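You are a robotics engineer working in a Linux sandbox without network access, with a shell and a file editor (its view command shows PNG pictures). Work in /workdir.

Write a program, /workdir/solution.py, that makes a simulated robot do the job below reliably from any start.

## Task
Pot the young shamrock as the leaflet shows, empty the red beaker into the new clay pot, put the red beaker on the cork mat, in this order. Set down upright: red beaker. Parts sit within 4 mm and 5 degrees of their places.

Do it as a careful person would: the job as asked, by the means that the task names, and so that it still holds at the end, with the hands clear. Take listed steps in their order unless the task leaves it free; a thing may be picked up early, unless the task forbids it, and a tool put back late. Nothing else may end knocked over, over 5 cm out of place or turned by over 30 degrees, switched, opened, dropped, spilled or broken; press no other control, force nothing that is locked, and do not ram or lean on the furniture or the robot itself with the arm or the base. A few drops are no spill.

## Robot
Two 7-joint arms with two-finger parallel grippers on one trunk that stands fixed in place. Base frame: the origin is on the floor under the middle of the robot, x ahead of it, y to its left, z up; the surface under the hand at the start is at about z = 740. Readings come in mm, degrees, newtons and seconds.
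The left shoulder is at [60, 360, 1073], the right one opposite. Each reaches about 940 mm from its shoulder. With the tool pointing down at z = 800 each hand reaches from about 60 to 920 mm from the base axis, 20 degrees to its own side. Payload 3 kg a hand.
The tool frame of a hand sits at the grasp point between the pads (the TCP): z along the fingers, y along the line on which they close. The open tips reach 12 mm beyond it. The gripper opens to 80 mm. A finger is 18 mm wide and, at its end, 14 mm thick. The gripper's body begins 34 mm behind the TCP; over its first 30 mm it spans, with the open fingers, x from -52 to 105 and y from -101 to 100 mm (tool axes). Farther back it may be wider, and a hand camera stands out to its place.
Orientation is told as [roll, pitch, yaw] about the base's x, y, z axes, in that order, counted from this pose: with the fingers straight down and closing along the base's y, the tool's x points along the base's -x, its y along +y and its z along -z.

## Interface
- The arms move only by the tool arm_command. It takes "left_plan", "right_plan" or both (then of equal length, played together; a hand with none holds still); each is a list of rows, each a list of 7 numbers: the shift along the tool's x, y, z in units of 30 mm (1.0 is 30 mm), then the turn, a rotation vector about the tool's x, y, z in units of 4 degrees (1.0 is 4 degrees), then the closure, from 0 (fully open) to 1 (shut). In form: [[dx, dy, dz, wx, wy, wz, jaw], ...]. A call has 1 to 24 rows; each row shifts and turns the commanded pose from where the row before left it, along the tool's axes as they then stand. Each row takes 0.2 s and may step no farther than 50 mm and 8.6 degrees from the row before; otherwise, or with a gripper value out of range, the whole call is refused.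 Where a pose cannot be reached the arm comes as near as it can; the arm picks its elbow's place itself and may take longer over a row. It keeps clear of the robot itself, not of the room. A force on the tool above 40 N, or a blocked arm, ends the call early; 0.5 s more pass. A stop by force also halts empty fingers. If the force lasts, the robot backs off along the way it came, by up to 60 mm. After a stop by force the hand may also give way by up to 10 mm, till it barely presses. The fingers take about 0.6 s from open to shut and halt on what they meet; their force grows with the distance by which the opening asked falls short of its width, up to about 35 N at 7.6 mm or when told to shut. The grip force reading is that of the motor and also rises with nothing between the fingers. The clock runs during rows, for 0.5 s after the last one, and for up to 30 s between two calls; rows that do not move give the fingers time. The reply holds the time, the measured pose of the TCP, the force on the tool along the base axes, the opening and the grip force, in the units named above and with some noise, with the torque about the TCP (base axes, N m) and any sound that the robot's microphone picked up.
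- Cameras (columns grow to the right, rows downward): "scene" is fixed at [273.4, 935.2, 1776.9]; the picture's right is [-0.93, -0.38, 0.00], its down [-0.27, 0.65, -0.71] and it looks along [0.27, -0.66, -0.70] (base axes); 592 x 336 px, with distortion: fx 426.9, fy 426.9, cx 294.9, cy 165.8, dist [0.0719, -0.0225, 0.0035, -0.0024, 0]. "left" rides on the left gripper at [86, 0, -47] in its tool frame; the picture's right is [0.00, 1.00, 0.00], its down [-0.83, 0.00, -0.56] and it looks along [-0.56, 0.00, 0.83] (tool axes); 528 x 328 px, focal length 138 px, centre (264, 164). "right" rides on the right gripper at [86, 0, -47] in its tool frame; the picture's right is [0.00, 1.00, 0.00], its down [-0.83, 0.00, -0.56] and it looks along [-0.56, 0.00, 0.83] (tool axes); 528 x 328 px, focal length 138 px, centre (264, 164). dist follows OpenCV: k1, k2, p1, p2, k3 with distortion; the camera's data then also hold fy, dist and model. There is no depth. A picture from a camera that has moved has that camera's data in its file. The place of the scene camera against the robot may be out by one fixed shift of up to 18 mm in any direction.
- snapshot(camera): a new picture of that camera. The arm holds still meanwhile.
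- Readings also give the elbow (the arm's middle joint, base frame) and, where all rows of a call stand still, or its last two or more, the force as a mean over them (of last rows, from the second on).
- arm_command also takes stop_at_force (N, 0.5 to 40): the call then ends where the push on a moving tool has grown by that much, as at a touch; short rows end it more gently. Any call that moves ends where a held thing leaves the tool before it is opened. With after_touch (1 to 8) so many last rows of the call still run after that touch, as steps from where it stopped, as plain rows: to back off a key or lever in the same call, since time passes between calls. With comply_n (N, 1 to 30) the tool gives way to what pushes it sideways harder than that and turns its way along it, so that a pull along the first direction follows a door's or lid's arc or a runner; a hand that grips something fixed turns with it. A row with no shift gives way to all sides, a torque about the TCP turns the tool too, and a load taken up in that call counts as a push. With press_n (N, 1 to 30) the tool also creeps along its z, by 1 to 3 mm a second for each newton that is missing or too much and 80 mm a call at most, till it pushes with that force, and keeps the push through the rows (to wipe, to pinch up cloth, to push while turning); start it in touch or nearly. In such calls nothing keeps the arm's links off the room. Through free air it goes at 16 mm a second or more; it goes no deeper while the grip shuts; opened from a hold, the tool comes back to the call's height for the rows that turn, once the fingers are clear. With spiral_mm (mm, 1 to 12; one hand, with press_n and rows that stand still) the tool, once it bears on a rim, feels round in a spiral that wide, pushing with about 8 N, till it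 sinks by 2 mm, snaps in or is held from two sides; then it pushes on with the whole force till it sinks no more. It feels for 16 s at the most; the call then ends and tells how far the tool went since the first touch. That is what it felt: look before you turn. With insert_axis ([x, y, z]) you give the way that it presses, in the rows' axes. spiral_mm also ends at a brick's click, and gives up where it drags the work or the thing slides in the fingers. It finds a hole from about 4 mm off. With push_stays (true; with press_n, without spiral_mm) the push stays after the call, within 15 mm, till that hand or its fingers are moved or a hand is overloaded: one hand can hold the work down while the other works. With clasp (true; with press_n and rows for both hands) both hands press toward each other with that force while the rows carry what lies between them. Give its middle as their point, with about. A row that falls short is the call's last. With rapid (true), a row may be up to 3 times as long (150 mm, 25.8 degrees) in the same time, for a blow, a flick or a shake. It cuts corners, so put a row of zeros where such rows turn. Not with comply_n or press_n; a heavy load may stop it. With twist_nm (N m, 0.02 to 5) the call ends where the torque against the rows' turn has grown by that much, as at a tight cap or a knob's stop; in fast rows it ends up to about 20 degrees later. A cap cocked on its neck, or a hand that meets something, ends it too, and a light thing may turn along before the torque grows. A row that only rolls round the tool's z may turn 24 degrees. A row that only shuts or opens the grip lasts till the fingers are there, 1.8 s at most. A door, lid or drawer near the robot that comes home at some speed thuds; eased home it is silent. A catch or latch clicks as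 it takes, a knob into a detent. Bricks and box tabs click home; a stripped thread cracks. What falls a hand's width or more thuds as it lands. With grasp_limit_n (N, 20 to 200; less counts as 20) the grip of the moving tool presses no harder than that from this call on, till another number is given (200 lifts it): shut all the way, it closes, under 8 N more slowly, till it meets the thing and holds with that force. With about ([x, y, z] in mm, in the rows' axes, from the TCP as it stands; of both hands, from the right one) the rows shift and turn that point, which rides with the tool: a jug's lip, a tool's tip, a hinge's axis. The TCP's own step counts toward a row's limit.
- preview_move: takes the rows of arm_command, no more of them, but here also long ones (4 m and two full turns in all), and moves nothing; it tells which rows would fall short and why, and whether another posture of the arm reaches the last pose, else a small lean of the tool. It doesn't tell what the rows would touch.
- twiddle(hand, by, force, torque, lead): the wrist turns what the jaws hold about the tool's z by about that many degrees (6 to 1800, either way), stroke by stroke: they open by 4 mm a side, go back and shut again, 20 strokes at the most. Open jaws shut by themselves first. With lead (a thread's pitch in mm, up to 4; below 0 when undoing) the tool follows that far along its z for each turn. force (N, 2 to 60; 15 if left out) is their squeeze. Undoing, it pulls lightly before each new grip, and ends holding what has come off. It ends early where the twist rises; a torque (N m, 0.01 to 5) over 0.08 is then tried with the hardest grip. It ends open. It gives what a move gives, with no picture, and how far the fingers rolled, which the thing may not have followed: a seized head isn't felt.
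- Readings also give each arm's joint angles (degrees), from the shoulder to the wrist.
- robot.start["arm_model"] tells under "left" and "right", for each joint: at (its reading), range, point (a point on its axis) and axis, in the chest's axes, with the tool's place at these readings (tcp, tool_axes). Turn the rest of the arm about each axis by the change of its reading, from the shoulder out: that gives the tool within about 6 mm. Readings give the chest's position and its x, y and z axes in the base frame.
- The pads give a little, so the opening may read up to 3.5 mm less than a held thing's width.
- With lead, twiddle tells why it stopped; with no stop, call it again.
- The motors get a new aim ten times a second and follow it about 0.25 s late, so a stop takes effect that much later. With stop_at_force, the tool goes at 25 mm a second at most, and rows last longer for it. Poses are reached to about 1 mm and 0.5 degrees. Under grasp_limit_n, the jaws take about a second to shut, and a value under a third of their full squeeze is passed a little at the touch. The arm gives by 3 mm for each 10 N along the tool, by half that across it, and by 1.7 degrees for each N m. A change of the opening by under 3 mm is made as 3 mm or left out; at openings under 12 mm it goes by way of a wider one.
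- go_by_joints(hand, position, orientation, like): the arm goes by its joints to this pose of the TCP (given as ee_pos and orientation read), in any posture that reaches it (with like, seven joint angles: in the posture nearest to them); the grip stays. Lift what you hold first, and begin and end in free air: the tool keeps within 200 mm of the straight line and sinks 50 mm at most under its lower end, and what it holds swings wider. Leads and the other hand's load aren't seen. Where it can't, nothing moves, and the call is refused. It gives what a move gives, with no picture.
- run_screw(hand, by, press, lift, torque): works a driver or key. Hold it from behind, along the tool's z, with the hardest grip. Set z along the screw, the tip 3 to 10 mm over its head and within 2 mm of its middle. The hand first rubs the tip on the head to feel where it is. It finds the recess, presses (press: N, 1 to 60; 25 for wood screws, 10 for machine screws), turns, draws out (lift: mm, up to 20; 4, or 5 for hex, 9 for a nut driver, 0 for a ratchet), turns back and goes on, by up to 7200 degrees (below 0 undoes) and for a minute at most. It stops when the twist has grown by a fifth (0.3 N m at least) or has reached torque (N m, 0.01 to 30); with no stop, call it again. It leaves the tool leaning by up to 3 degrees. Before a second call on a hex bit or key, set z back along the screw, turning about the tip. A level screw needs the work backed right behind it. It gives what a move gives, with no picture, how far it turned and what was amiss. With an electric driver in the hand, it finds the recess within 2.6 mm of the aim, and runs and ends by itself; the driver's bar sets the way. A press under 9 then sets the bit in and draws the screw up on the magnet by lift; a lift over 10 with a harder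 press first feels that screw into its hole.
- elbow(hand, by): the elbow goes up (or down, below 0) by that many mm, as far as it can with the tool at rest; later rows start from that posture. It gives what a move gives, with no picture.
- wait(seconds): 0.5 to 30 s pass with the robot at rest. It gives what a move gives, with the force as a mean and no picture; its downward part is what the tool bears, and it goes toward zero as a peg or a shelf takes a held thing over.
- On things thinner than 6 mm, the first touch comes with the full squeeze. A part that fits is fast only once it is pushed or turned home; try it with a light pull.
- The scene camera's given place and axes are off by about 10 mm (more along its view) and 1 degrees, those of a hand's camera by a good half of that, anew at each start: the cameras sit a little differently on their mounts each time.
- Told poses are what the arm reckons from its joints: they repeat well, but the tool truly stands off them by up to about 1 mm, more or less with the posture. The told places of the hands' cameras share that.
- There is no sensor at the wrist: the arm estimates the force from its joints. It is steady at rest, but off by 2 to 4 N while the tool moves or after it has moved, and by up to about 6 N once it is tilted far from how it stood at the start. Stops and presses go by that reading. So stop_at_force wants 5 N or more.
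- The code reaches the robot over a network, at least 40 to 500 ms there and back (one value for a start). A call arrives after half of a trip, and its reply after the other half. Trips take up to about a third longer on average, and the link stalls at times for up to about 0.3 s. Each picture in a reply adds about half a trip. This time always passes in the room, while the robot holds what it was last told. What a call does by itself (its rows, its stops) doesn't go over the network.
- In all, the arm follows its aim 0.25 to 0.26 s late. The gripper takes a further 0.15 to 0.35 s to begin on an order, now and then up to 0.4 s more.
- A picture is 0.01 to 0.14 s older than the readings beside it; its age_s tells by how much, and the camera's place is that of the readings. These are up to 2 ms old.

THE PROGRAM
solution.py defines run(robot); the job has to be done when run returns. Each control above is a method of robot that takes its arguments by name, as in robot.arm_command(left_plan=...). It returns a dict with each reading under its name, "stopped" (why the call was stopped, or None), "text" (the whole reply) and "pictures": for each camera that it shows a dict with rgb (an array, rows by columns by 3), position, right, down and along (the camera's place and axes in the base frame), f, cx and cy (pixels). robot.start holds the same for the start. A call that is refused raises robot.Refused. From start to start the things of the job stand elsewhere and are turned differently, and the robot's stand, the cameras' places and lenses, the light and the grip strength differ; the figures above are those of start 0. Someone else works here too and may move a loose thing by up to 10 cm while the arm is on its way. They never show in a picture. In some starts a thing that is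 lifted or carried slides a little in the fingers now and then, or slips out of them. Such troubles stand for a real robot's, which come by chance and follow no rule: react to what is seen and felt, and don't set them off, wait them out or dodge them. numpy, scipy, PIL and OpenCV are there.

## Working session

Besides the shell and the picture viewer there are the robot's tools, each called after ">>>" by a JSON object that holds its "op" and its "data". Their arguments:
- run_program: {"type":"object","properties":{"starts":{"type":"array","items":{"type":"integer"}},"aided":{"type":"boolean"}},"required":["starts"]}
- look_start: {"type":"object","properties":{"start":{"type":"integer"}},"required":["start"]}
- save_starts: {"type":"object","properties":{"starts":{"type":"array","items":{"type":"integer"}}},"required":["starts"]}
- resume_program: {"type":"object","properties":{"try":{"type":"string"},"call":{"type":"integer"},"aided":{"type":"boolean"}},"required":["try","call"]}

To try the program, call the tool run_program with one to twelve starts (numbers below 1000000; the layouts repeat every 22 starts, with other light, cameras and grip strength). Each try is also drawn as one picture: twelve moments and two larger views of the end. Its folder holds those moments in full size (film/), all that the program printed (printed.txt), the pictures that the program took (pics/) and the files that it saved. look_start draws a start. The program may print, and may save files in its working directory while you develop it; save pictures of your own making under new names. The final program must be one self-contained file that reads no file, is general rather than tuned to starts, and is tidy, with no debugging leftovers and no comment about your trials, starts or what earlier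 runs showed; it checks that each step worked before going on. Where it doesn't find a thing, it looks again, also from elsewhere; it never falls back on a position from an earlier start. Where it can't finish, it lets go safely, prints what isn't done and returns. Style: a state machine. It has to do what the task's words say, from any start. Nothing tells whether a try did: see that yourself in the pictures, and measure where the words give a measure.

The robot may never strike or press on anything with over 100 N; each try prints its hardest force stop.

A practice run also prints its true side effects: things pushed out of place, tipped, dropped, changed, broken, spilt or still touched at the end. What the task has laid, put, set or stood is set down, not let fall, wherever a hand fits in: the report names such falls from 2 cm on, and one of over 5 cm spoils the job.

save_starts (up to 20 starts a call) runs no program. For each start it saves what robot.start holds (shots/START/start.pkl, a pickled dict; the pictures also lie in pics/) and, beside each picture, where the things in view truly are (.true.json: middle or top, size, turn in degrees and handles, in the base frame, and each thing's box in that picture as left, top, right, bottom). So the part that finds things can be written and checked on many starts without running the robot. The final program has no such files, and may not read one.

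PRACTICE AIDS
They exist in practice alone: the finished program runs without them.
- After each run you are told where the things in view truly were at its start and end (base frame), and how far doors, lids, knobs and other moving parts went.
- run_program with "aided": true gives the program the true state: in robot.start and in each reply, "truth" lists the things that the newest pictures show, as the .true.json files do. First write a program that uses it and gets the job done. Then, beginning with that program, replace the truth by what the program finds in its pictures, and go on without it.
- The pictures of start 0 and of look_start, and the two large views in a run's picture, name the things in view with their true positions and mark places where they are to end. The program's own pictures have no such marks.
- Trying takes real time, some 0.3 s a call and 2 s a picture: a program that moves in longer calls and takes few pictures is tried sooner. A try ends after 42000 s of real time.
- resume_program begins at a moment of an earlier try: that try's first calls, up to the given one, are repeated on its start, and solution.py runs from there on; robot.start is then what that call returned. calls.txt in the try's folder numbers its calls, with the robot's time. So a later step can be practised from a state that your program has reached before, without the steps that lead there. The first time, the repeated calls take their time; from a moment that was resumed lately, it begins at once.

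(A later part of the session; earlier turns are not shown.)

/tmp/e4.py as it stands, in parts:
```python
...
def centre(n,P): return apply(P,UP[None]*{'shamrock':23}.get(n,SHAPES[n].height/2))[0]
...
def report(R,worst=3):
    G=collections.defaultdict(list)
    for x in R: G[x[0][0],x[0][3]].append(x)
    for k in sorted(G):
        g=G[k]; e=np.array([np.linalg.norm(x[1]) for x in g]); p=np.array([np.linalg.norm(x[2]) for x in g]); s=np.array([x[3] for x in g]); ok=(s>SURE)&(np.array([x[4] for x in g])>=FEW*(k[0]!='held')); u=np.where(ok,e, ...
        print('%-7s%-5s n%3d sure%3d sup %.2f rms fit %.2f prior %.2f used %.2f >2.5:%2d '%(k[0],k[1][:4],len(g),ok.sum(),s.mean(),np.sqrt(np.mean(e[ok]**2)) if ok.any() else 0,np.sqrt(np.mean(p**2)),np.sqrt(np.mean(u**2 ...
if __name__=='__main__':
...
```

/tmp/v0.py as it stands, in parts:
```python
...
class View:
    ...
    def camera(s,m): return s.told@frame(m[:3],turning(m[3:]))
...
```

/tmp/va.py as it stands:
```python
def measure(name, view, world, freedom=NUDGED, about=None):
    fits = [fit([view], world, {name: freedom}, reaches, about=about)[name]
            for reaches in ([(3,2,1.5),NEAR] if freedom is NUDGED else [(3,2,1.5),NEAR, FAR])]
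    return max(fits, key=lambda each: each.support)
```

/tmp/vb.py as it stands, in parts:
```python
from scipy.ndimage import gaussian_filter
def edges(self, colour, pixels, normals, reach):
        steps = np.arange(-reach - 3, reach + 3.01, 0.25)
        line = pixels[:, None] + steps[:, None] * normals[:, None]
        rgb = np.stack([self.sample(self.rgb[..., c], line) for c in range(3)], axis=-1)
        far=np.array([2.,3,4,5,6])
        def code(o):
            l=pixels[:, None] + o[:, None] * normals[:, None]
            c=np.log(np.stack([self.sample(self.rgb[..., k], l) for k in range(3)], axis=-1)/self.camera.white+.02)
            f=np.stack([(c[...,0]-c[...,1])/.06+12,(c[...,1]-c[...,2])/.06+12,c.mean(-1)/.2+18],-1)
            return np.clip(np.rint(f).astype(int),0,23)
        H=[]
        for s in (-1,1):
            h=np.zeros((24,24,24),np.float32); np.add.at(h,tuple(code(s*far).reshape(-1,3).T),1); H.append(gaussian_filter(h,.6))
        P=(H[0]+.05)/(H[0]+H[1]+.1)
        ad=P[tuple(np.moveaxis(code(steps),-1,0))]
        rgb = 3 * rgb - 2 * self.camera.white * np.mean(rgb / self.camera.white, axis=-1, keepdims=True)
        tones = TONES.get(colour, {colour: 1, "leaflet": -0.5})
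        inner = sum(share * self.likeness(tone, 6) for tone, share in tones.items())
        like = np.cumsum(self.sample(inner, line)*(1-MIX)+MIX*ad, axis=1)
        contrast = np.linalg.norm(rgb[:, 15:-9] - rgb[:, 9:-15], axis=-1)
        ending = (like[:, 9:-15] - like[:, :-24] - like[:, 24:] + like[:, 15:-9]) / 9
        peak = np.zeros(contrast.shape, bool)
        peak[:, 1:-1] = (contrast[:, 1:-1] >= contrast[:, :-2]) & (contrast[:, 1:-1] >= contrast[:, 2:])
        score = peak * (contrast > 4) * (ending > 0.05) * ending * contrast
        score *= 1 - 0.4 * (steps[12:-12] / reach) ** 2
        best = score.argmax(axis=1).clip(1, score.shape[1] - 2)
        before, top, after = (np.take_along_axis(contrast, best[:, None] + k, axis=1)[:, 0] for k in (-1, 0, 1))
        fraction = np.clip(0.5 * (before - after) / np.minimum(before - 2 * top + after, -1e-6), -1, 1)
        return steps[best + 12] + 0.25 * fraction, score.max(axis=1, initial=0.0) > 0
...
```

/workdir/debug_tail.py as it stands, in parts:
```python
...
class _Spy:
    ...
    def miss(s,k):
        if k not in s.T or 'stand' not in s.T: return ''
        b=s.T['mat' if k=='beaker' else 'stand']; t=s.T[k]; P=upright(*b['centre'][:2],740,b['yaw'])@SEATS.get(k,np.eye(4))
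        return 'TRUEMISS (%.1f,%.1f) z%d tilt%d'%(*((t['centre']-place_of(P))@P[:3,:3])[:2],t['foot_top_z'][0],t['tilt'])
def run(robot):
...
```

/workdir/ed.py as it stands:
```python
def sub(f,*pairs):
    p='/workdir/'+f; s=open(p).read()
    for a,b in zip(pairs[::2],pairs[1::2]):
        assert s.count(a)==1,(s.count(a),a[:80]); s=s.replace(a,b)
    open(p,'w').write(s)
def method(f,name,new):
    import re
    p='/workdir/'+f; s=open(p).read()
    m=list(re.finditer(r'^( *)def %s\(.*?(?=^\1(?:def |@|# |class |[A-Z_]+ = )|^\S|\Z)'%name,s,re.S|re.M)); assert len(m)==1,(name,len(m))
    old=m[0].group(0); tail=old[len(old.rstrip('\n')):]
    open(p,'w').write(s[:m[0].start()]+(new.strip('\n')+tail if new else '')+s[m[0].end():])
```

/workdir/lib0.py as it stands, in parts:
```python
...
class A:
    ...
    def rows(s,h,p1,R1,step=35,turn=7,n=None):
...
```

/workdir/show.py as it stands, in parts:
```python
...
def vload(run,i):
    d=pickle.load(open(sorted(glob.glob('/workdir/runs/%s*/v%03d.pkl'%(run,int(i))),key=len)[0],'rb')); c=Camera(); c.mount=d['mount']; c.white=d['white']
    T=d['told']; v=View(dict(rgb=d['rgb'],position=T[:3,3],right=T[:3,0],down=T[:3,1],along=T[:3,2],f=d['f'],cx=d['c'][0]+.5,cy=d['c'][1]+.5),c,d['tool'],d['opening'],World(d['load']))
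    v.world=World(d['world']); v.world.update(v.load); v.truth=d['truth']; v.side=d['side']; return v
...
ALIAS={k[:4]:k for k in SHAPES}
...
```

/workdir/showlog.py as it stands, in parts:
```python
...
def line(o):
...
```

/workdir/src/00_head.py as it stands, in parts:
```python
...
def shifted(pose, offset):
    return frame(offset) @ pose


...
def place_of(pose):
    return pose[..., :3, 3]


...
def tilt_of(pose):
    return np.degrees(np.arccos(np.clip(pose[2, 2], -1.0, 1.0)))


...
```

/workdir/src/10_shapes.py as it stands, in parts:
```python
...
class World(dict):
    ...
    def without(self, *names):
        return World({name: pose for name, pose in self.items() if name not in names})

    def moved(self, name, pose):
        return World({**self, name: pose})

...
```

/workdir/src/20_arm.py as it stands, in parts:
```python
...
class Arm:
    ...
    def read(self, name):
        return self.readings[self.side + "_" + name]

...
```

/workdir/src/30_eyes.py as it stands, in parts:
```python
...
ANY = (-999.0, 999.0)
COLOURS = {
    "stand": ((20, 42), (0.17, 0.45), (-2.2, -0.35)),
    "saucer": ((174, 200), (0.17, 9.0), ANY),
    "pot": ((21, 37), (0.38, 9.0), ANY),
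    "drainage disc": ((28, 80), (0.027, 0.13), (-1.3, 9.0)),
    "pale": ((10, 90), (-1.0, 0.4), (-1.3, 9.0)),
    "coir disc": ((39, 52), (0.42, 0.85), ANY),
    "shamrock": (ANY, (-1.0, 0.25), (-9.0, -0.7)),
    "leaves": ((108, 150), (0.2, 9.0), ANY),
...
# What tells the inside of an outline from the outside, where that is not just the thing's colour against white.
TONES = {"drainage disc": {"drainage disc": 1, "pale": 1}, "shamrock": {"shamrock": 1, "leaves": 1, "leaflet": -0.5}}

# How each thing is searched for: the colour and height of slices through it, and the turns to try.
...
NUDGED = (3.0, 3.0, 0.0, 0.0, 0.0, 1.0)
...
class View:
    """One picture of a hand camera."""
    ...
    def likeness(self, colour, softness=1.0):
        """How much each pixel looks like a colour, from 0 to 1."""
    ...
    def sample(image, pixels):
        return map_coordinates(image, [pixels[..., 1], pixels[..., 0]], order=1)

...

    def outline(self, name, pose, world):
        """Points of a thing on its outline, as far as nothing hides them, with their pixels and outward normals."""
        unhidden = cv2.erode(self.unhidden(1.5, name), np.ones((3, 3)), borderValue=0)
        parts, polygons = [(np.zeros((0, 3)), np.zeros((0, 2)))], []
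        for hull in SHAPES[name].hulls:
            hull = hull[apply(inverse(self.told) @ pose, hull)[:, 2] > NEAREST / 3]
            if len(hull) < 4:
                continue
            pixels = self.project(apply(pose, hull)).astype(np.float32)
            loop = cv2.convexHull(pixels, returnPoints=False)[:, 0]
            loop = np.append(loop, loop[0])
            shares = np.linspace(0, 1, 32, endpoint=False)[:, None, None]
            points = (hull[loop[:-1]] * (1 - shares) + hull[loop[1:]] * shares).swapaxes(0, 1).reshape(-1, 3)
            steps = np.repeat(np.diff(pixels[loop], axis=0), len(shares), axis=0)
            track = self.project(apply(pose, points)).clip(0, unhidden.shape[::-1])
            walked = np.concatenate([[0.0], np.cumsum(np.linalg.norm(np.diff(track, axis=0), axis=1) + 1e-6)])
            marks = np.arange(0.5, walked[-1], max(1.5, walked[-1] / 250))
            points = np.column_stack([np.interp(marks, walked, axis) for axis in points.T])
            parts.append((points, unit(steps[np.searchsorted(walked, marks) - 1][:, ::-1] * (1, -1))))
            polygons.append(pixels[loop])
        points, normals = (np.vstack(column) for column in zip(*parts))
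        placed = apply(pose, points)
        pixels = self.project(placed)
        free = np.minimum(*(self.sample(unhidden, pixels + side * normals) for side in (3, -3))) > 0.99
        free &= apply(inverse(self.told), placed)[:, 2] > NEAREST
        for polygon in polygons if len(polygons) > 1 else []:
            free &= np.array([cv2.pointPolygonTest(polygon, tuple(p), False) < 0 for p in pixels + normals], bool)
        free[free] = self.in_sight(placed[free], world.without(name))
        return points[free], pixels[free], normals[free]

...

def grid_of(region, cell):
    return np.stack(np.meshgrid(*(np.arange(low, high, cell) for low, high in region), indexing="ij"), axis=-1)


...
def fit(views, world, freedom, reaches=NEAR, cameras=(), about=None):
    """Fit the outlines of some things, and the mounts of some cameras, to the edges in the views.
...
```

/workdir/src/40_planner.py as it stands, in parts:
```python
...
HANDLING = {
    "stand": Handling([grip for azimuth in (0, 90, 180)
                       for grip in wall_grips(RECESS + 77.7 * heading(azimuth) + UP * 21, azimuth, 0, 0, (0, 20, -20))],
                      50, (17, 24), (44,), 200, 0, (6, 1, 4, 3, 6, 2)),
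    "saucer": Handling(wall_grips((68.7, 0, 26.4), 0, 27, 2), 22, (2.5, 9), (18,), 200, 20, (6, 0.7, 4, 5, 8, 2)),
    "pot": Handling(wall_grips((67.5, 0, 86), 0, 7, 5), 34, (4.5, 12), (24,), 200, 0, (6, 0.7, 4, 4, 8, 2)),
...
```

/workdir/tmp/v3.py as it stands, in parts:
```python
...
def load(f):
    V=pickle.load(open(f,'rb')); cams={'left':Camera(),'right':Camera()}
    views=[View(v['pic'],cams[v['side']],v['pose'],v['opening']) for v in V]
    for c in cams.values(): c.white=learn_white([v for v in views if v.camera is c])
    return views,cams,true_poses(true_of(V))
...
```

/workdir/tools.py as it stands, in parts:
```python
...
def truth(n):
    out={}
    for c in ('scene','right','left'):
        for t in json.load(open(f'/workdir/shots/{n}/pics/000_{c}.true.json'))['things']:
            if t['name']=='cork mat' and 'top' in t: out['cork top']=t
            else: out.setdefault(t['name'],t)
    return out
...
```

View /workdir/tmp/a.png

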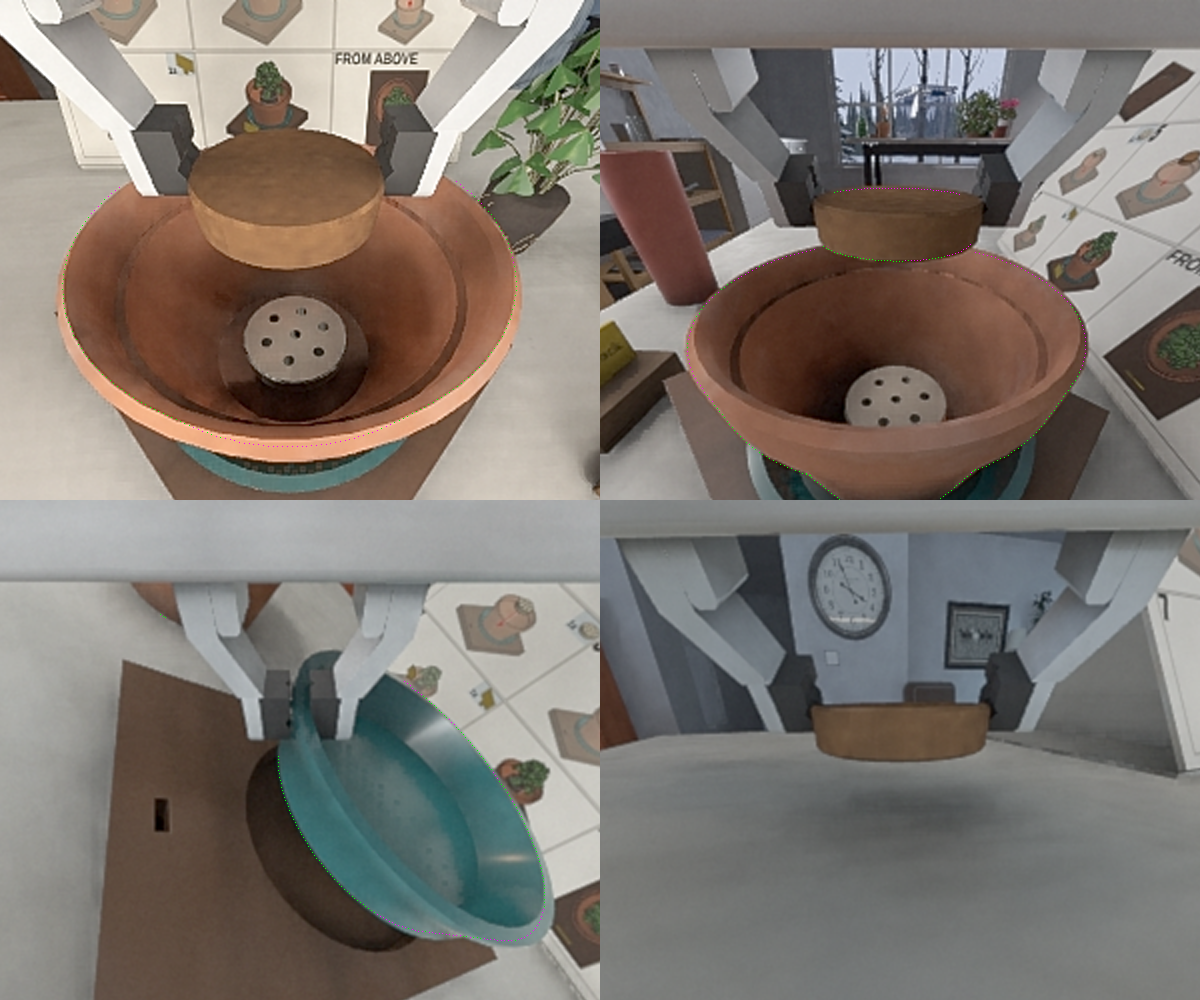

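```bash
cd /workdir && V=/tmp/vb.py python3 /tmp/v2.py 068_20:44:pot 068_18:47:coir 044_6:24:stan 068_15:19:stan
```

```text
068_20:44:pot sup 0.89 [ 3.1  1.7 -0.8] tilt 0.0 0 [752.0, 838.0] left [-2.6 -4.8 13.2]
068_18:47:coir sup 0.59 [-0.7  3.1  0.3] tilt 0.2 0 [860.0, 873.0] right [ 0.5 -2.2 -2. ]
044_6:24:stan sup 0.76 [3.3 0.2 0.1] tilt 0.0 0 [740.0, 761.0] right [-8.1  3.4  2.3]
068_15:19:stan sup 0.94 [-0.4 -2.9  0.1] tilt 0.0 0 [740.0, 761.0] right [ 0.1 -0.2 -7.9]
```

View /workdir/tmp/a.png

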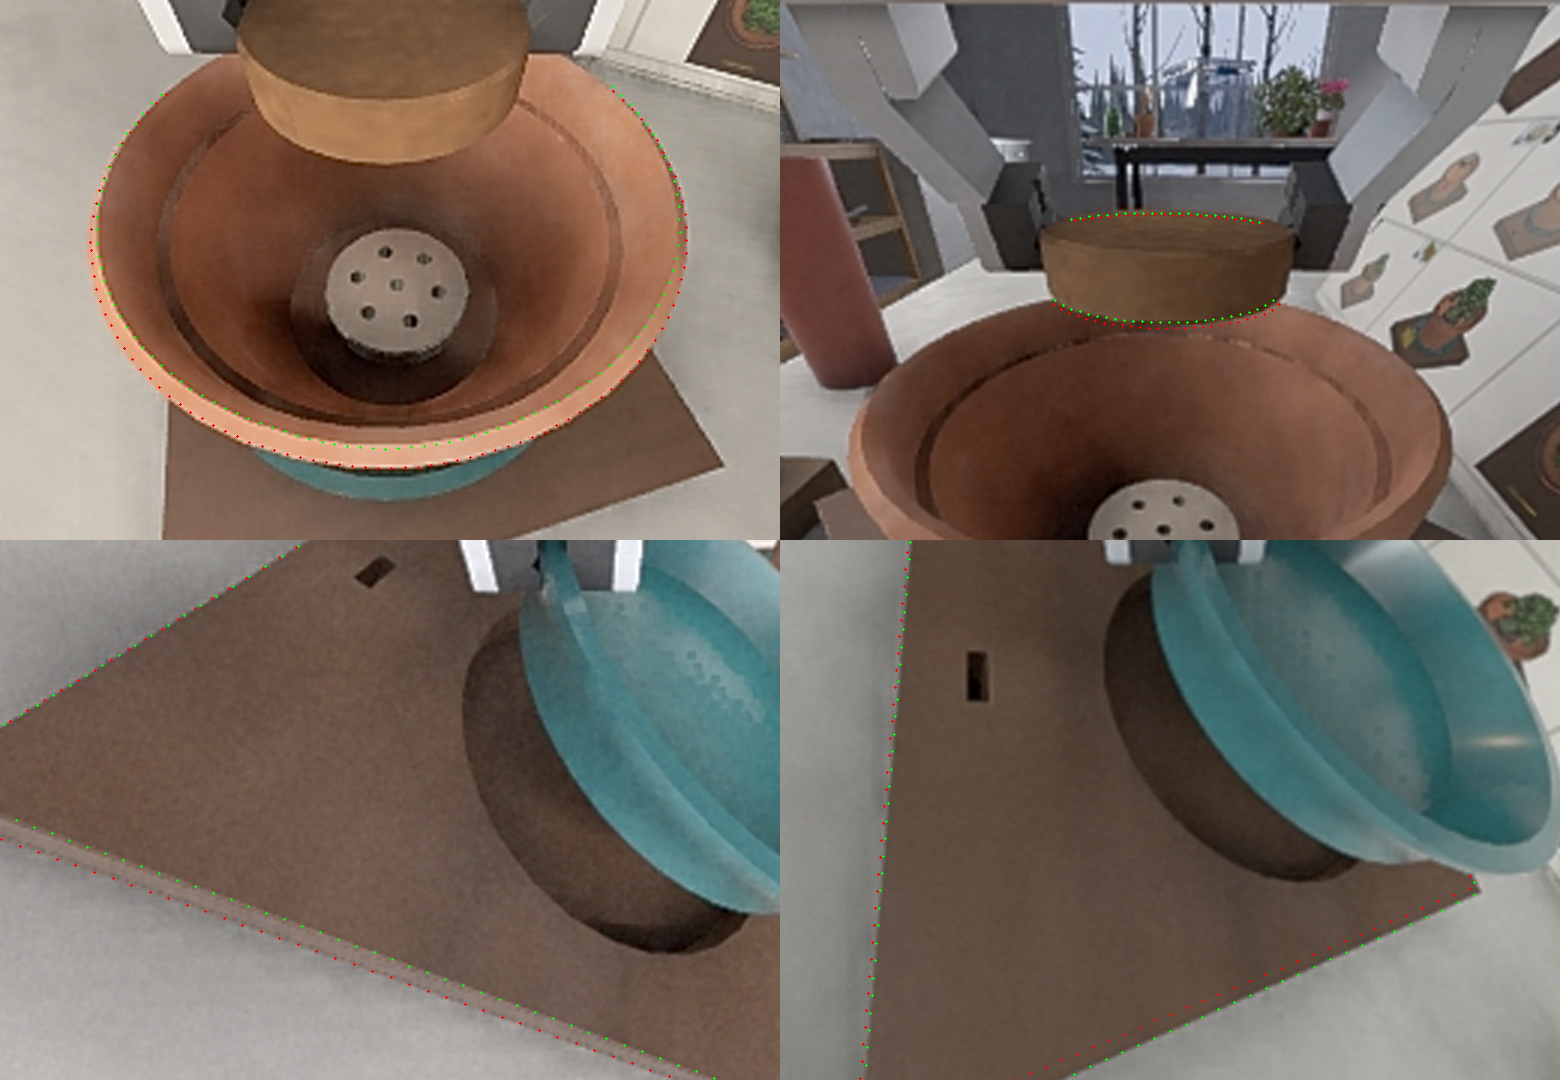

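```bash
cd /workdir && cat > /tmp/c5.py <<'E'
exec(open('/tmp/e4.py').read().split("if __name__=='__main__':\n    if not")[0])
exec(open('/tmp/vb.py').read())
C=pickle.load(open('/workdir/tmp/e4.pkl','rb'))
def get(c):
    cat,r,i,n=c; v=vload(r,i); W=v.load if n in v.load else v.world.without(*v.load)
    if n=='shamrock': res=measure(n,v,W,HANDLING[n].play,v.load[n]); P=res.pose
    else:
        P0=W[n]; P0=shifted(P0,(v.truth[n]['centre']-centre(n,P0))*(1,1,0)); res=fit([v],W.moved(n,P0),{n:HANDLING[n].play if n in v.load else NUDGED},(2,1.5),about=v.tool if n in v.load else None)[n]; P=res.pose
    if res.support<.5 or np.linalg.norm((v.truth[n]['centre']-centre(n,P))[:2])>2.2: return n,None
    X,u,N=v.outline(n,P,W); u,N=u[::3],N[::3]
    rgb=cv2.GaussianBlur(v.rgb,(0,0),.6)/v.camera.white
    def f(o):
        c=np.stack([v.sample(rgb[...,k],u+o*N) for k in range(3)],-1); l=np.log(c+.02); return np.column_stack([l[:,0]-l[:,1],l[:,1]-l[:,2],np.log(c.mean(-1)+.02)])
    return n,(np.vstack([f(-2),f(-3.5)]),np.vstack([f(2),f(3.5)]))
import multiprocessing as mp
R=mp.Pool(2).map(get,C,4); D={}
for n in {x[0] for x in R}:
    g=[x[1] for x in R if x[0]==n and x[1] is not None]
    if g: D[n]=(np.vstack([x[0] for x in g]),np.vstack([x[1] for x in g]))
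pickle.dump(D,open('/workdir/tmp/c5.pkl','wb'))
E
python3 /tmp/c5.py; cat > /tmp/c6.py <<'E'
import pickle,numpy as np,cv2
D=pickle.load(open('/workdir/tmp/c5.pkl','rb')); rows=[]
for n in ('pot','stand','saucer','coir disc','drainage disc','shamrock'):
    ims=[]
    for kind in (0,1):
        im=np.zeros((260,260,3),np.float32)
        for A,ch in zip(D[n],(1,2)):
            sat=np.hypot(A[:,0],A[:,1]); hue=(np.degrees(np.arctan2(A[:,1],A[:,0]))+90)%360-90
            x,y=((sat*260,(0.7-A[:,2])*80) if kind else (A[:,0]*200+100,160-A[:,1]*200))
            np.add.at(im[...,ch],(np.clip(y,0,259).astype(int),np.clip(x,0,259).astype(int)),1)
        im=np.clip(np.log1p(im)*110,0,255).astype(np.uint8)
        if kind:
            for s in np.arange(0,1,.2): cv2.line(im,(int(s*260),250),(int(s*260),259),(255,255,255))
            for b in (0,-.5,-1,-1.5,-2): cv2.line(im,(0,int((.7-b)*80)),(8 if b else 259,int((.7-b)*80)),(255,255,255))
        else: cv2.line(im,(100,0),(100,259),(90,90,90)); cv2.line(im,(0,160),(259,160),(90,90,90))
        cv2.putText(im,n,(5,15),0,.5,(255,255,255)); ims.append(im)
    rows.append(np.vstack(ims))
cv2.imwrite('/workdir/tmp/a.png',np.hstack(rows))
E
python3 /tmp/c6.py
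```

```text
(no output)
```

View /workdir/tmp/a.png

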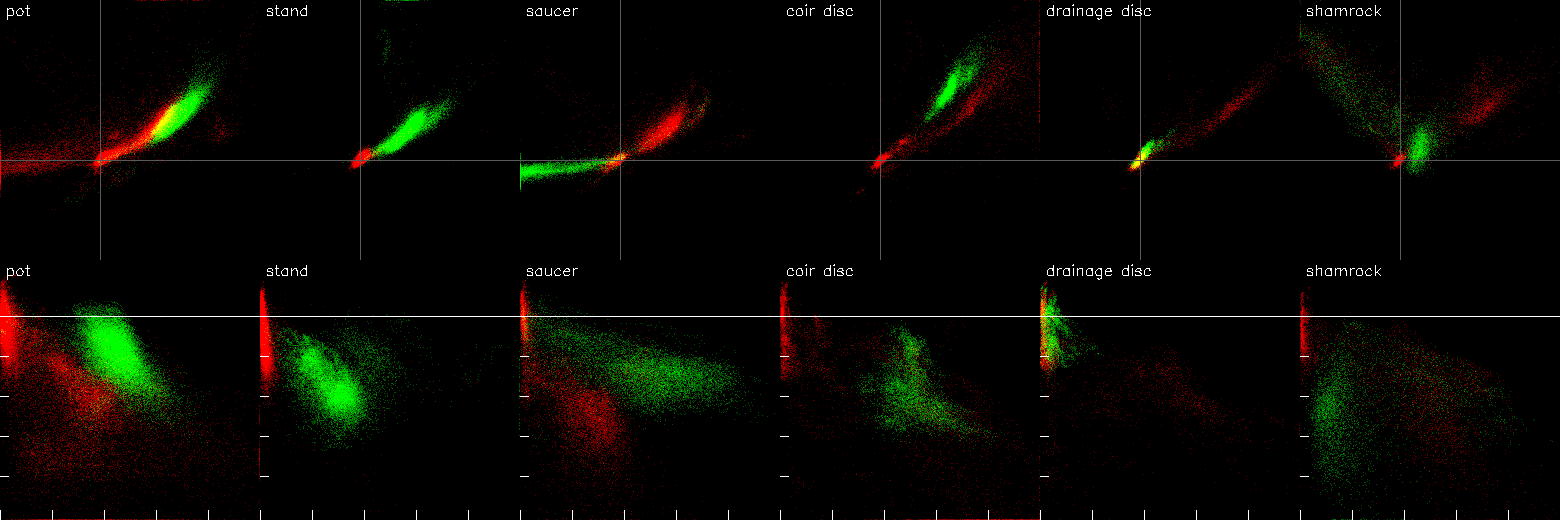

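```bash
cd /workdir && cat > /tmp/vc.py <<'E'
COLOURS.update({"lit clay":((15,42),(0.22,9.),(-0.45,9.)),"wood":((10,55),(0.07,0.6),ANY),"glaze":((150,215),(0.06,9.),ANY)})
TONES.update({"pot":{"pot":1,"lit clay":1,"leaflet":-.5},"stand":{"wood":1},"saucer":{"glaze":1}})
import inspect
src=open('/workdir/src/30_eyes.py').read(); a=src.index('    def edges'); b=src.index('def grid_of')
import textwrap
exec(textwrap.dedent(src[a:b]).replace('inner = sum(share * self.likeness(tone, 6) for tone, share in tones.items())','inner = np.minimum(1,sum(share * self.likeness(tone, 6) for tone, share in tones.items()))')); View.edges=edges
E
python3 /tmp/e4.py /tmp/vc.py pot,sauc,stan,drai,sham | cut -c1-150; cat /tmp/vc.py | head -2 > /tmp/vd.py; sed 's/inner = sum(\(.*\))$/inner = np.minimum(1,sum(\1))/' /tmp/vb.py >> /tmp/vd.py; echo; MIX=.5 python3 /tmp/e4.py /tmp/vd.py pot,sauc,stan,drai,sham | cut -c1-150
```

```text
bearer pot   n 88 sure 88 sup 0.93 rms fit 1.07 prior 1.97 used 1.07 >2.5: 0  052_10:58=2.1/1.00 068_18:62=2.0/0.95 052_8:76=1.9/0.77
bearer sauc  n 29 sure 29 sup 0.99 rms fit 0.96 prior 1.21 used 0.96 >2.5: 0  044_5:28=2.0/1.00 068_16:22=1.5/1.00 068_17:22=1.4/0.87
bearer stan  n 41 sure 41 sup 0.95 rms fit 1.04 prior 1.14 used 1.04 >2.5: 1  068_15:19=2.9/0.94 052_8:16=2.1/0.93 068_15:65=1.9/0.83
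held   drai  n 54 sure 39 sup 0.66 rms fit 1.54 prior 2.11 used 1.80 >2.5: 8  044_2:37=3.7/0.01 068_20:33=3.6/0.48 052_10:30=3.2/0.49
held   pot   n 50 sure 43 sup 0.83 rms fit 1.10 prior 2.97 used 2.68 >2.5: 7  068_18:28=7.0/0.42 068_18:27=7.0/0.33 068_18:23=6.9/0.41
held   sauc  n 45 sure 45 sup 0.91 rms fit 1.09 prior 1.60 used 1.09 >2.5: 1  068_15:19=2.6/0.93 068_21:15=2.0/0.97 052_12:23=1.9/0.97
held   sham  n 66 sure 41 sup 0.61 rms fit 1.10 prior 2.96 used 2.58 >2.5:22  068_16:60=5.1/0.51 052_8:68=4.9/0.42 052_8:70=4.8/0.37
held   stan  n  6 sure  6 sup 0.94 rms fit 0.93 prior 2.53 used 0.93 >2.5: 0  044_6:16=1.5/0.95 044_6:15=1.0/0.96 052_12:15=0.9/0.94
top    pot   n 73 sure 73 sup 0.89 rms fit 1.21 prior 1.53 used 1.21 >2.5: 1  044_0:32=3.0/0.85 044_0:25=2.3/0.91 052_11:26=2.2/0.89
top    sauc  n 79 sure 14 sup 0.17 rms fit 1.38 prior 1.44 used 1.34 >2.5: 5  068_20:35=2.8/0.00 052_10:45=2.8/0.00 052_10:60=2.7/0.00
top    stan  n124 sure124 sup 0.97 rms fit 1.08 prior 1.57 used 1.08 >2.5: 0  052_8:30=2.5/0.84 068_15:20=2.2/0.97 052_8:17=2.1/1.00

bearer pot   n 88 sure 88 sup 0.95 rms fit 1.14 prior 1.97 used 1.14 >2.5: 1  068_20:44=3.5/0.88 052_10:58=2.1/1.00 068_18:62=2.0/0.94
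bearer sauc  n 29 sure 29 sup 0.99 rms fit 0.96 prior 1.21 used 0.96 >2.5: 0  044_5:28=2.0/1.00 068_16:22=1.5/1.00 068_17:22=1.4/1.00
bearer stan  n 41 sure 41 sup 0.95 rms fit 1.16 prior 1.14 used 1.16 >2.5: 2  044_6:24=3.3/0.79 068_15:19=2.9/0.94 052_8:16=2.1/0.93
held   drai  n 54 sure 52 sup 0.90 rms fit 1.57 prior 2.11 used 1.64 >2.5: 5  044_2:37=3.7/0.52 068_18:39=2.9/0.81 052_13:27=2.8/0.94
held   pot   n 50 sure 44 sup 0.83 rms fit 1.09 prior 2.97 used 2.52 >2.5: 6  068_18:28=7.0/0.40 068_18:27=7.0/0.34 068_18:23=6.9/0.32
held   sauc  n 45 sure 45 sup 0.91 rms fit 1.08 prior 1.60 used 1.08 >2.5: 1  068_15:19=2.6/0.93 068_21:15=2.0/0.96 052_12:23=1.9/0.97
held   sham  n 66 sure 57 sup 0.66 rms fit 1.53 prior 2.96 used 2.14 >2.5:16  068_16:60=5.1/0.52 052_8:68=4.9/0.48 052_8:70=4.8/0.39
held   stan  n  6 sure  6 sup 0.96 rms fit 1.54 prior 2.53 used 1.54 >2.5: 1  052_12:16=3.0/0.95 044_6:16=1.5/0.97 044_6:15=1.0/0.99
top    pot   n 73 sure 73 sup 0.89 rms fit 1.22 prior 1.53 used 1.22 >2.5: 1  044_0:32=3.0/0.86 044_0:25=2.3/0.92 052_11:26=2.2/0.89
top    sauc  n 79 sure 14 sup 0.17 rms fit 1.38 prior 1.44 used 1.34 >2.5: 5  068_20:35=2.8/0.00 052_10:45=2.8/0.00 052_10:60=2.7/0.00
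top    stan  n124 sure124 sup 0.98 rms fit 1.08 prior 1.57 used 1.08 >2.5: 0  052_8:30=2.5/0.84 068_15:20=2.2/0.97 052_8:17=2.1/1.00
```

```bash
cd /workdir && python3 - <<'E'
from ed import *
sub('src/30_eyes.py','''    "stand": ((20, 42), (0.17, 0.45), (-2.2, -0.35)),
    "saucer": ((174, 200), (0.17, 9.0), ANY),
    "pot": ((21, 37), (0.38, 9.0), ANY),
''','''    "stand": ((20, 42), (0.17, 0.45), (-2.2, -0.35)),
    "wood": ((10, 55), (0.07, 0.6), ANY),
    "saucer": ((174, 200), (0.17, 9.0), ANY),
    "glaze": ((150, 215), (0.06, 9.0), ANY),
    "pot": ((21, 37), (0.38, 9.0), ANY),
    "lit clay": ((15, 42), (0.22, 9.0), (-0.45, 9.0)),
''','''TONES = {"drainage disc": {"drainage disc": 1, "pale": 1}, "shamrock": {"shamrock": 1, "leaves": 1, "leaflet": -0.5}}
''','''TONES = {"stand": {"wood": 1}, "saucer": {"glaze": 1}, "pot": {"pot": 1, "lit clay": 1, "leaflet": -0.5},
         "drainage disc": {"drainage disc": 0.5, "pale": 0.5}, "shamrock": {"shamrock": 1, "leaves": 1, "leaflet": -0.5}}
''','inner = sum(share * self.likeness(tone, 6) for tone, share in tones.items())','inner = np.minimum(1.0, sum(share * self.likeness(tone, 6) for tone, share in tones.items()))')
E
python3 /tmp/e4.py - held:drai,held:sham,held:coir | cut -c1-150; python3 - <<'E'
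import pickle,numpy as np
R=pickle.load(open('/workdir/tmp/e4_last.pkl','rb'))
for n in ('shamrock','drainage disc'):
    print(n,' '.join('%s:%d s%.2f e%.1f p%.1f |'%(c[1].replace('start',''),c[2],s,np.hypot(*e),np.hypot(*p)) for c,e,p,s,k in sorted(R,key=lambda x:x[3]) if c[3]==n and s<.58))
E
```

```text
held   coir  n 64 sure 63 sup 0.93 rms fit 1.17 prior 1.30 used 1.27 >2.5: 3  068_18:46=4.0/0.54 068_18:47=3.2/0.59 052_13:39=2.9/1.00
held   drai  n 54 sure 43 sup 0.73 rms fit 1.58 prior 2.11 used 1.74 >2.5: 7  044_2:37=3.7/0.02 044_0:29=3.1/0.11 068_18:39=2.9/0.69
held   sham  n 66 sure 41 sup 0.61 rms fit 1.10 prior 2.96 used 2.58 >2.5:22  068_16:60=5.1/0.51 052_8:68=4.9/0.42 052_8:70=4.8/0.37
shamrock 052_8:69 s0.32 e1.9 p3.7 | 052_8:70 s0.37 e3.0 p4.8 | 068_18:61 s0.38 e1.3 p3.2 | 052_8:68 s0.42 e2.5 p4.9 | 052_8:100 s0.42 e4.7 p4.2 | 052_8:93 s0.45 e4.0 p4.2 | 052_8:86 s0.46 e4.0 p3.7 | 052_8:101 s0.46 e4.8 p4.4 | 052_8:84 s0.47 e4.4 p4.0 | 052_8:85 s0.47 e4.8 p4.5 | 052_8:76 s0.50 e5.2 p4.8 | 052_8:94 s0.50 e3.6 p3.8 | 068_16:60 s0.51 e2.3 p5.1 | 068_20:52 s0.51 e0.8 p1.3 | 052_8:78 s0.52 e5.1 p4.6 | 052_8:92 s0.52 e4.0 p4.2 | 068_20:87 s0.52 e1.2 p3.8 | 068_20:88 s0.53 e2.2 p4.5 | 068_18:62 s0.53 e1.4 p3.0 | 052_8:77 s0.53 e4.6 p4.2 | 068_16:59 s0.53 e1.0 p4.4 | 068_15:57 s0.54 e1.1 p3.0 | 068_20:59 s0.54 e0.3 p2.5 | 052_11:50 s0.55 e0.6 p2.5 | 068_20:60 s0.55 e0.7 p3.0 | 052_11:51 s0.56 e0.7 p2.1 | 068_20:53 s0.57 e0.5 p0.9 | 068_20:74 s0.57 e0.5 p0.3 | 068_20:51 s0.57 e0.8 p3.0 | 068_15:58 s0.58 e1.5 p3.0 |
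drainage disc 044_1:33 s0.00 e2.2 p2.1 | 068_17:28 s0.00 e1.1 p1.1 | 044_2:37 s0.02 e3.8 p3.7 | 044_0:31 s0.02 e2.3 p2.3 | 044_1:34 s0.05 e1.9 p2.0 | 044_0:30 s0.08 e2.6 p2.8 | 068_19:28 s0.11 e0.2 p0.2 | 044_0:29 s0.11 e2.8 p3.1 | 068_14:28 s0.25 e2.1 p2.4 | 068_17:27 s0.29 e0.7 p0.9 | 068_21:29 s0.53 e1.9 p1.9 | 068_19:27 s0.55 e0.4 p0.5 | 068_20:34 s0.56 e2.1 p2.4 | 068_21:28 s0.56 e2.1 p2.8 |
```

```bash
cd /workdir && python3 /tmp/v2.py 068_16:60:sham 068_18:61:sham 052_8:85:sham 068_20:88:sham 068_17:28:drai 068_14:28:drai
```

```text
068_16:60:sham sup 0.51 [0.1 2.3 0.6] tilt 0.9 4 [864.0, 915.0] left [0.9 5.5 7.3]
068_18:61:sham sup 0.38 [-0.7 -1.1 -0.2] tilt 0.3 3 [760.0, 809.0] right [ 0.5 -2.2 -2. ]
052_8:85:sham sup 0.47 [-3.9 -2.8  0.1] tilt 0.2 0 [807.0, 854.0] left [-2.1 -6.6  0.8]
068_20:88:sham sup 0.53 [1.2 1.9 0.4] tilt 0.6 5 [805.0, 857.0] right [-2.8 -4.   9.6]
068_17:28:drai sup 0.00 [ 1.  -0.4  0.4] tilt 0.1 0 [858.0, 871.0] left [-1.5  1.2  5.1]
068_14:28:drai sup 0.25 [ 0.7 -2.  -0.3] tilt 0.3 0 [858.0, 871.0] left [ 1.9  2.5 -0.2]
```

View /workdir/tmp/a.png

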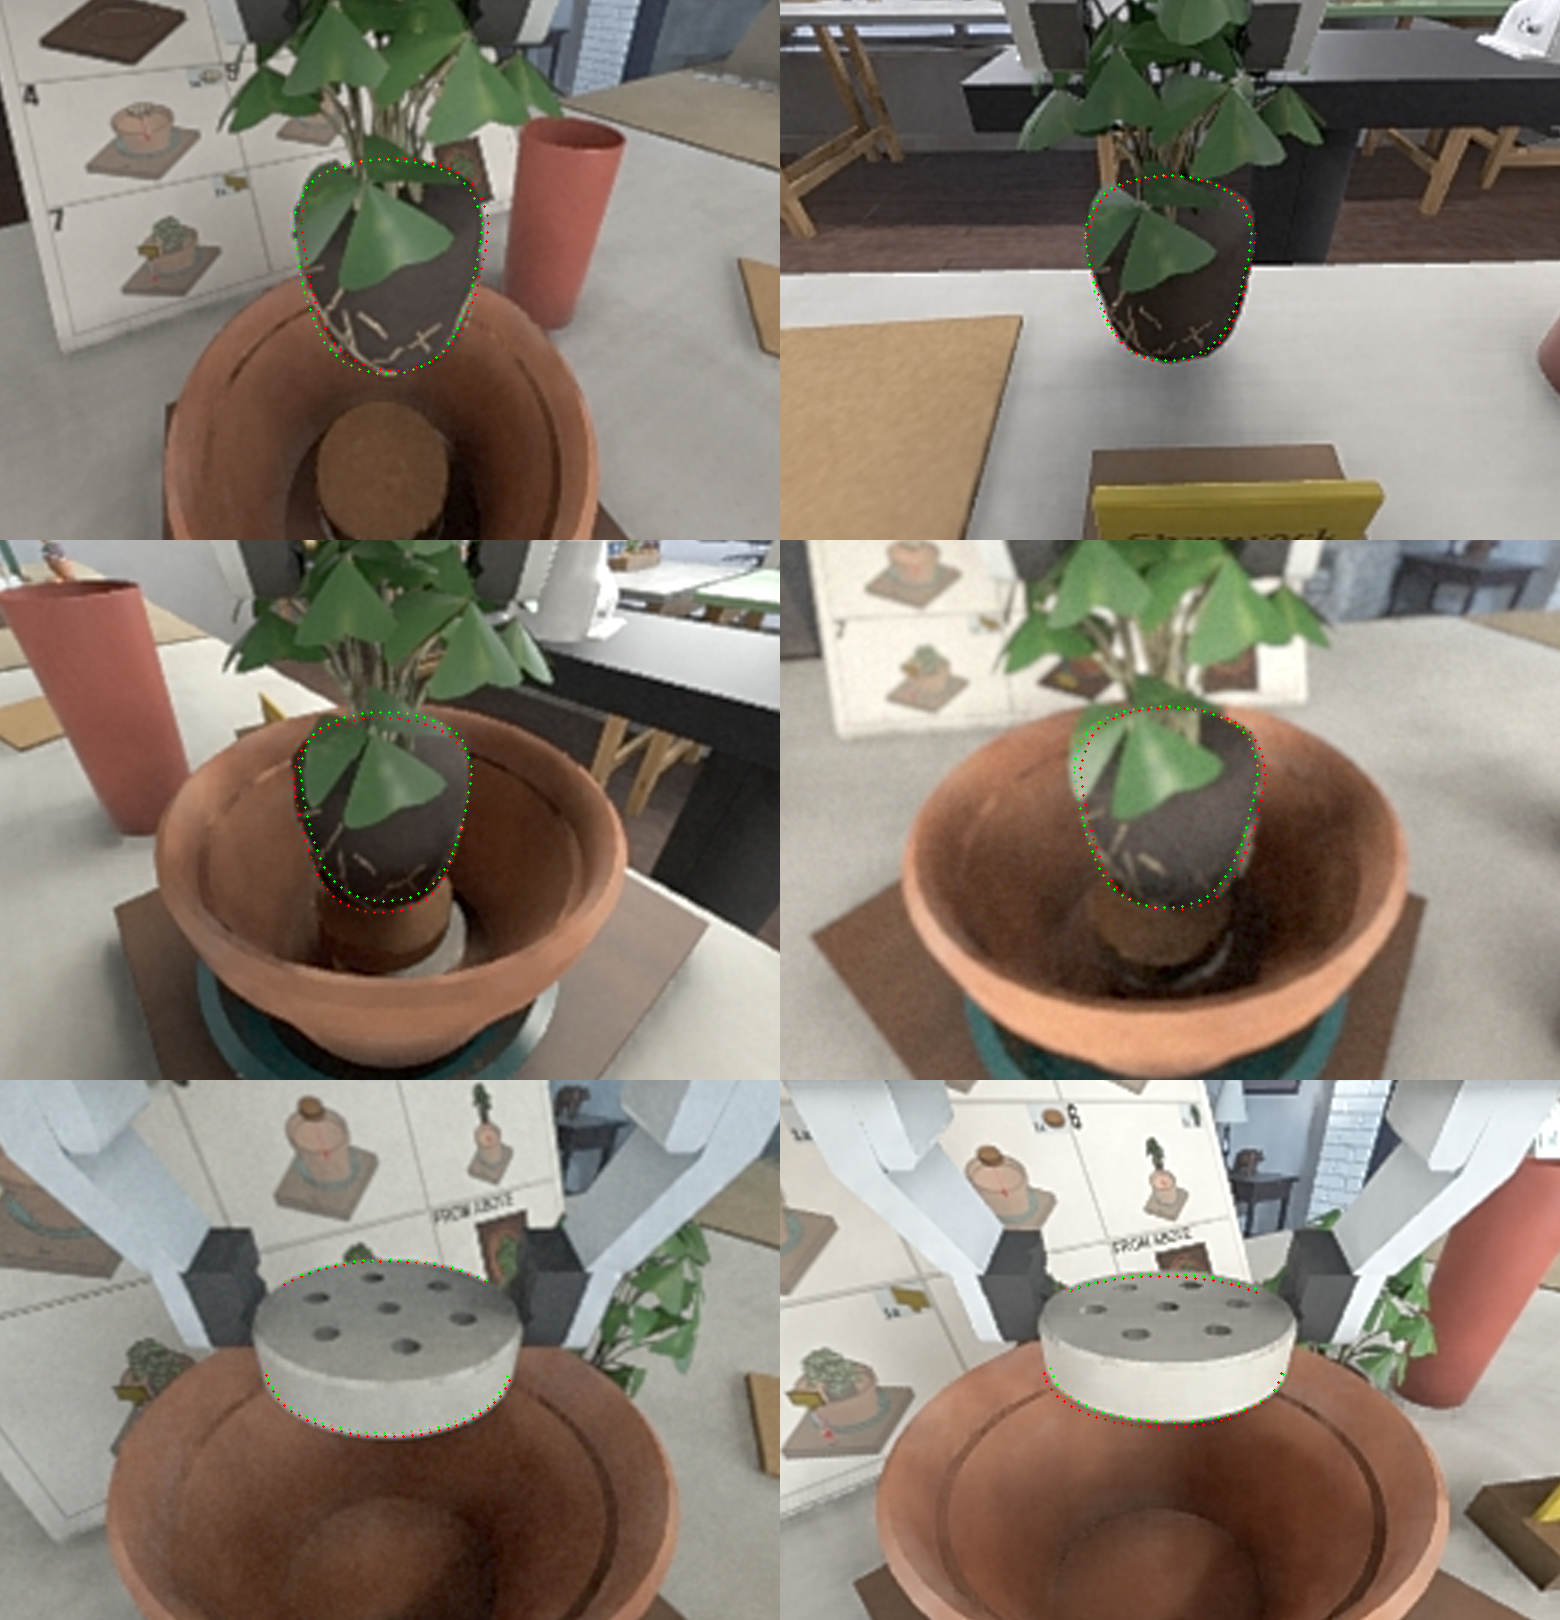

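```bash
cd /workdir && cat > /tmp/ve.py <<'E'
import textwrap
COLOURS["pale"]=(ANY,(-1.,float(os.environ.get('PS',.25))),(-1.3,9.))
src=open('/workdir/src/30_eyes.py').read(); a=src.index('    def outline'); b=src.index('    def edges')
exec(textwrap.dedent(src[a:b]).replace("    for polygon in polygons if","    free &= (points[:,2]<ZM) | (name!='shamrock')\n    for polygon in polygons if")); View.outline=outline; ZM=float(os.environ.get('ZM',38))
PL=eval(os.environ.get('PL','(2,2,.5,2,2,0)')); HANDLING['shamrock']=HANDLING['shamrock']._replace(play=PL)
if 'TS' in os.environ: TONES['shamrock']=eval(os.environ['TS'])
if 'CS' in os.environ: COLOURS['soil']=eval(os.environ['CS'])
E
python3 /tmp/e4.py /tmp/ve.py held:drai,held:sham | cut -c1-150
for o in "ZM=30" "ZM=38 PL=(4,4,1,3,3,0)" "ZM=30 PL=(4,4,.5,3,3,0)" "ZM=38 PL=(4,4,1,3,3,0) TS={'soil':1,'leaves':1,'pot':-.5,'leaflet':-.5} CS=(ANY,(-1,.3),(-9,-.4))"; do echo "$o"; env $o python3 /tmp/e4.py /tmp/ve.py held:sham | cut -c1-150; done
```

```text
held   drai  n 54 sure 43 sup 0.78 rms fit 1.53 prior 2.11 used 1.79 >2.5: 7  068_18:39=4.1/0.51 044_2:37=3.7/0.19 044_0:29=3.1/0.05
held   sham  n 66 sure 45 sup 0.68 rms fit 1.11 prior 2.96 used 2.48 >2.5:20  068_16:60=5.1/0.48 052_8:68=4.9/0.48 052_8:70=4.8/0.36
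ZM=30
held   sham  n 66 sure 41 sup 0.64 rms fit 1.20 prior 2.96 used 2.63 >2.5:24  068_16:60=5.1/0.32 052_8:68=4.9/0.40 052_8:70=4.8/0.35
ZM=38 PL=(4,4,1,3,3,0)
held   sham  n 66 sure 54 sup 0.76 rms fit 1.16 prior 2.96 used 2.03 >2.5:12  052_8:76=4.8/0.49 052_8:78=4.6/0.53 052_8:85=4.5/0.52
ZM=30 PL=(4,4,.5,3,3,0)
held   sham  n 66 sure 52 sup 0.76 rms fit 1.20 prior 2.96 used 2.05 >2.5:13  052_8:76=4.8/0.43 052_8:78=4.6/0.48 052_8:85=4.5/0.48
ZM=38 PL=(4,4,1,3,3,0) TS={'soil':1,'leaves':1,'pot':-.5,'leaflet':-.5} CS=(ANY,(-1,.3),(-9,-.4))
held   sham  n 66 sure 65 sup 0.79 rms fit 2.13 prior 2.96 used 2.19 >2.5:12  052_8:85=6.0/0.65 052_8:76=5.9/0.66 052_8:84=5.5/0.66
```

```bash
cd /workdir && cat > /tmp/v3.py <<'E'
# v3.py run:view:name ... found edge points (reach 4) as dots; k=6
exec(open('/tmp/e4.py').read().split("if __name__=='__main__':\n    if not")[0])
if os.environ.get('V'): exec(open(os.environ['V']).read())
ims=[]
for a in sys.argv[1:]:
    r,i,n=a.split(':'); r=r.replace('_','_start'); n=ALIAS[n]; v=vload(r,i)
    W=v.load if n in v.load else v.world.without(*v.load)
    res=measure(n,v,W,HANDLING[n].play,v.load[n] if n=='shamrock' else v.tool) if n in v.load else measure(n,v,W)
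    d=v.truth[n]['centre']-centre(n,res.pose); T=shifted(res.pose,d*(1,1,0)); k=5
    im=up(np.clip((v.rgb/255)**.6*255,0,255).astype(np.uint8),k).copy()
    for P,c in ((T,(255,0,0)),(res.pose,(0,255,0))):
        X,u,N=v.outline(n,P,W)
        for p in u[::2]: cv2.circle(im,tuple(np.rint((p+.5)*k-.5).astype(int).tolist()),1,c,-1)
    s,ok=v.edges(n,u,N,5)
    for p in (u+s[:,None]*N)[ok]: cv2.circle(im,tuple(np.rint((p+.5)*k-.5).astype(int).tolist()),1,(255,255,0),-1)
    c=np.clip((u.min(0)+u.max(0))/2,(50,45),(528-50,328-45)).astype(int); ims.append(im[(c[1]-45)*k:(c[1]+45)*k,(c[0]-50)*k:(c[0]+50)*k][::-1,::-1])
    print(a,'sup %.2f'%res.support,-d.round(1),'tilt %.1f'%tilt_of(res.pose),v.truth[n]['tilt'],v.truth[n]['foot_top_z'],v.side,'eye',(v.eye-place_of(T)).round())
while len(ims)%3: ims.append(ims[0]*0)
cv2.imwrite('/workdir/tmp/a.png',np.vstack([np.hstack(ims[k:k+3]) for k in range(0,len(ims),3)])[...,::-1])
E
ZM=38 PL="(4,4,1,3,3,0)" V=/tmp/ve.py python3 /tmp/v3.py 052_8:76:sham 052_8:85:sham 052_8:68:sham 044_0:29:drai 068_18:39:drai 068_18:47:coir; grep -n "v7[5-8]\|v68" runs/052_start8/log.txt | cut -c1-170
```

```text
052_8:76:sham sup 0.49 [-4.9 -2.8  0.6] tilt 0.3 0 [807.0, 853.0] left eye [ 80.  74. 110.]
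052_8:85:sham sup 0.52 [-4.8 -3.1  0.1] tilt 0.3 0 [807.0, 854.0] left eye [ 69.  84. 109.]
052_8:68:sham sup 0.76 [-1.2 -1.3  0.1] tilt 0.3 5 [759.0, 811.0] left eye [114.   4. 112.]
044_0:29:drai sup 0.05 [ 3.   0.  -0.9] tilt 0.0 0 [764.0, 776.0] left eye [-98.   0.  32.]
068_18:39:drai sup 0.51 [ 0.9  2.7 -0. ] tilt 0.1 0 [764.0, 776.0] right eye [-23. -81.  65.]
068_18:47:coir sup 0.59 [-0.7  3.1  0.3] tilt 0.2 0 [860.0, 873.0] right eye [   4. -101.   28.]
115:351.0 #203 weigh_up v68 True o31.9 priore(0.9,-4.8,-0.0 y3 t0/5) s0.44/127 e(0.0,-2.4,0.0 y3 t1/5) 
130:375.6 #222 confirm v75 shamrock True s0.28/120 e(-3.3,-1.5,0.0 y0) 
131:381.2 #226 weigh_up v76 True o37.5 priore(-3.8,-2.9,0.6 y1) s0.49/128 e(-4.4,-2.7,0.6 y1) 
133:382.8 #228 weigh_up v77 True o37.5 priore(-3.4,-2.4,0.6 y2) s0.54/128 e(-4.0,-2.2,0.6 y2) 
134:382.8 #228 confirm v77 pot True s0.64/195 e(-0.2,-1.5,-0.8) 
135:383.9 #230 weigh_up v78 True o37.5 priore(-3.7,-2.6,0.2 y2 t1/1) s0.53/128 e(-4.4,-2.5,0.2 y2 t1/1) 
136:383.9 #230 confirm v78 pot True s0.74/197 e(-0.8,-1.2,-0.8) 
```

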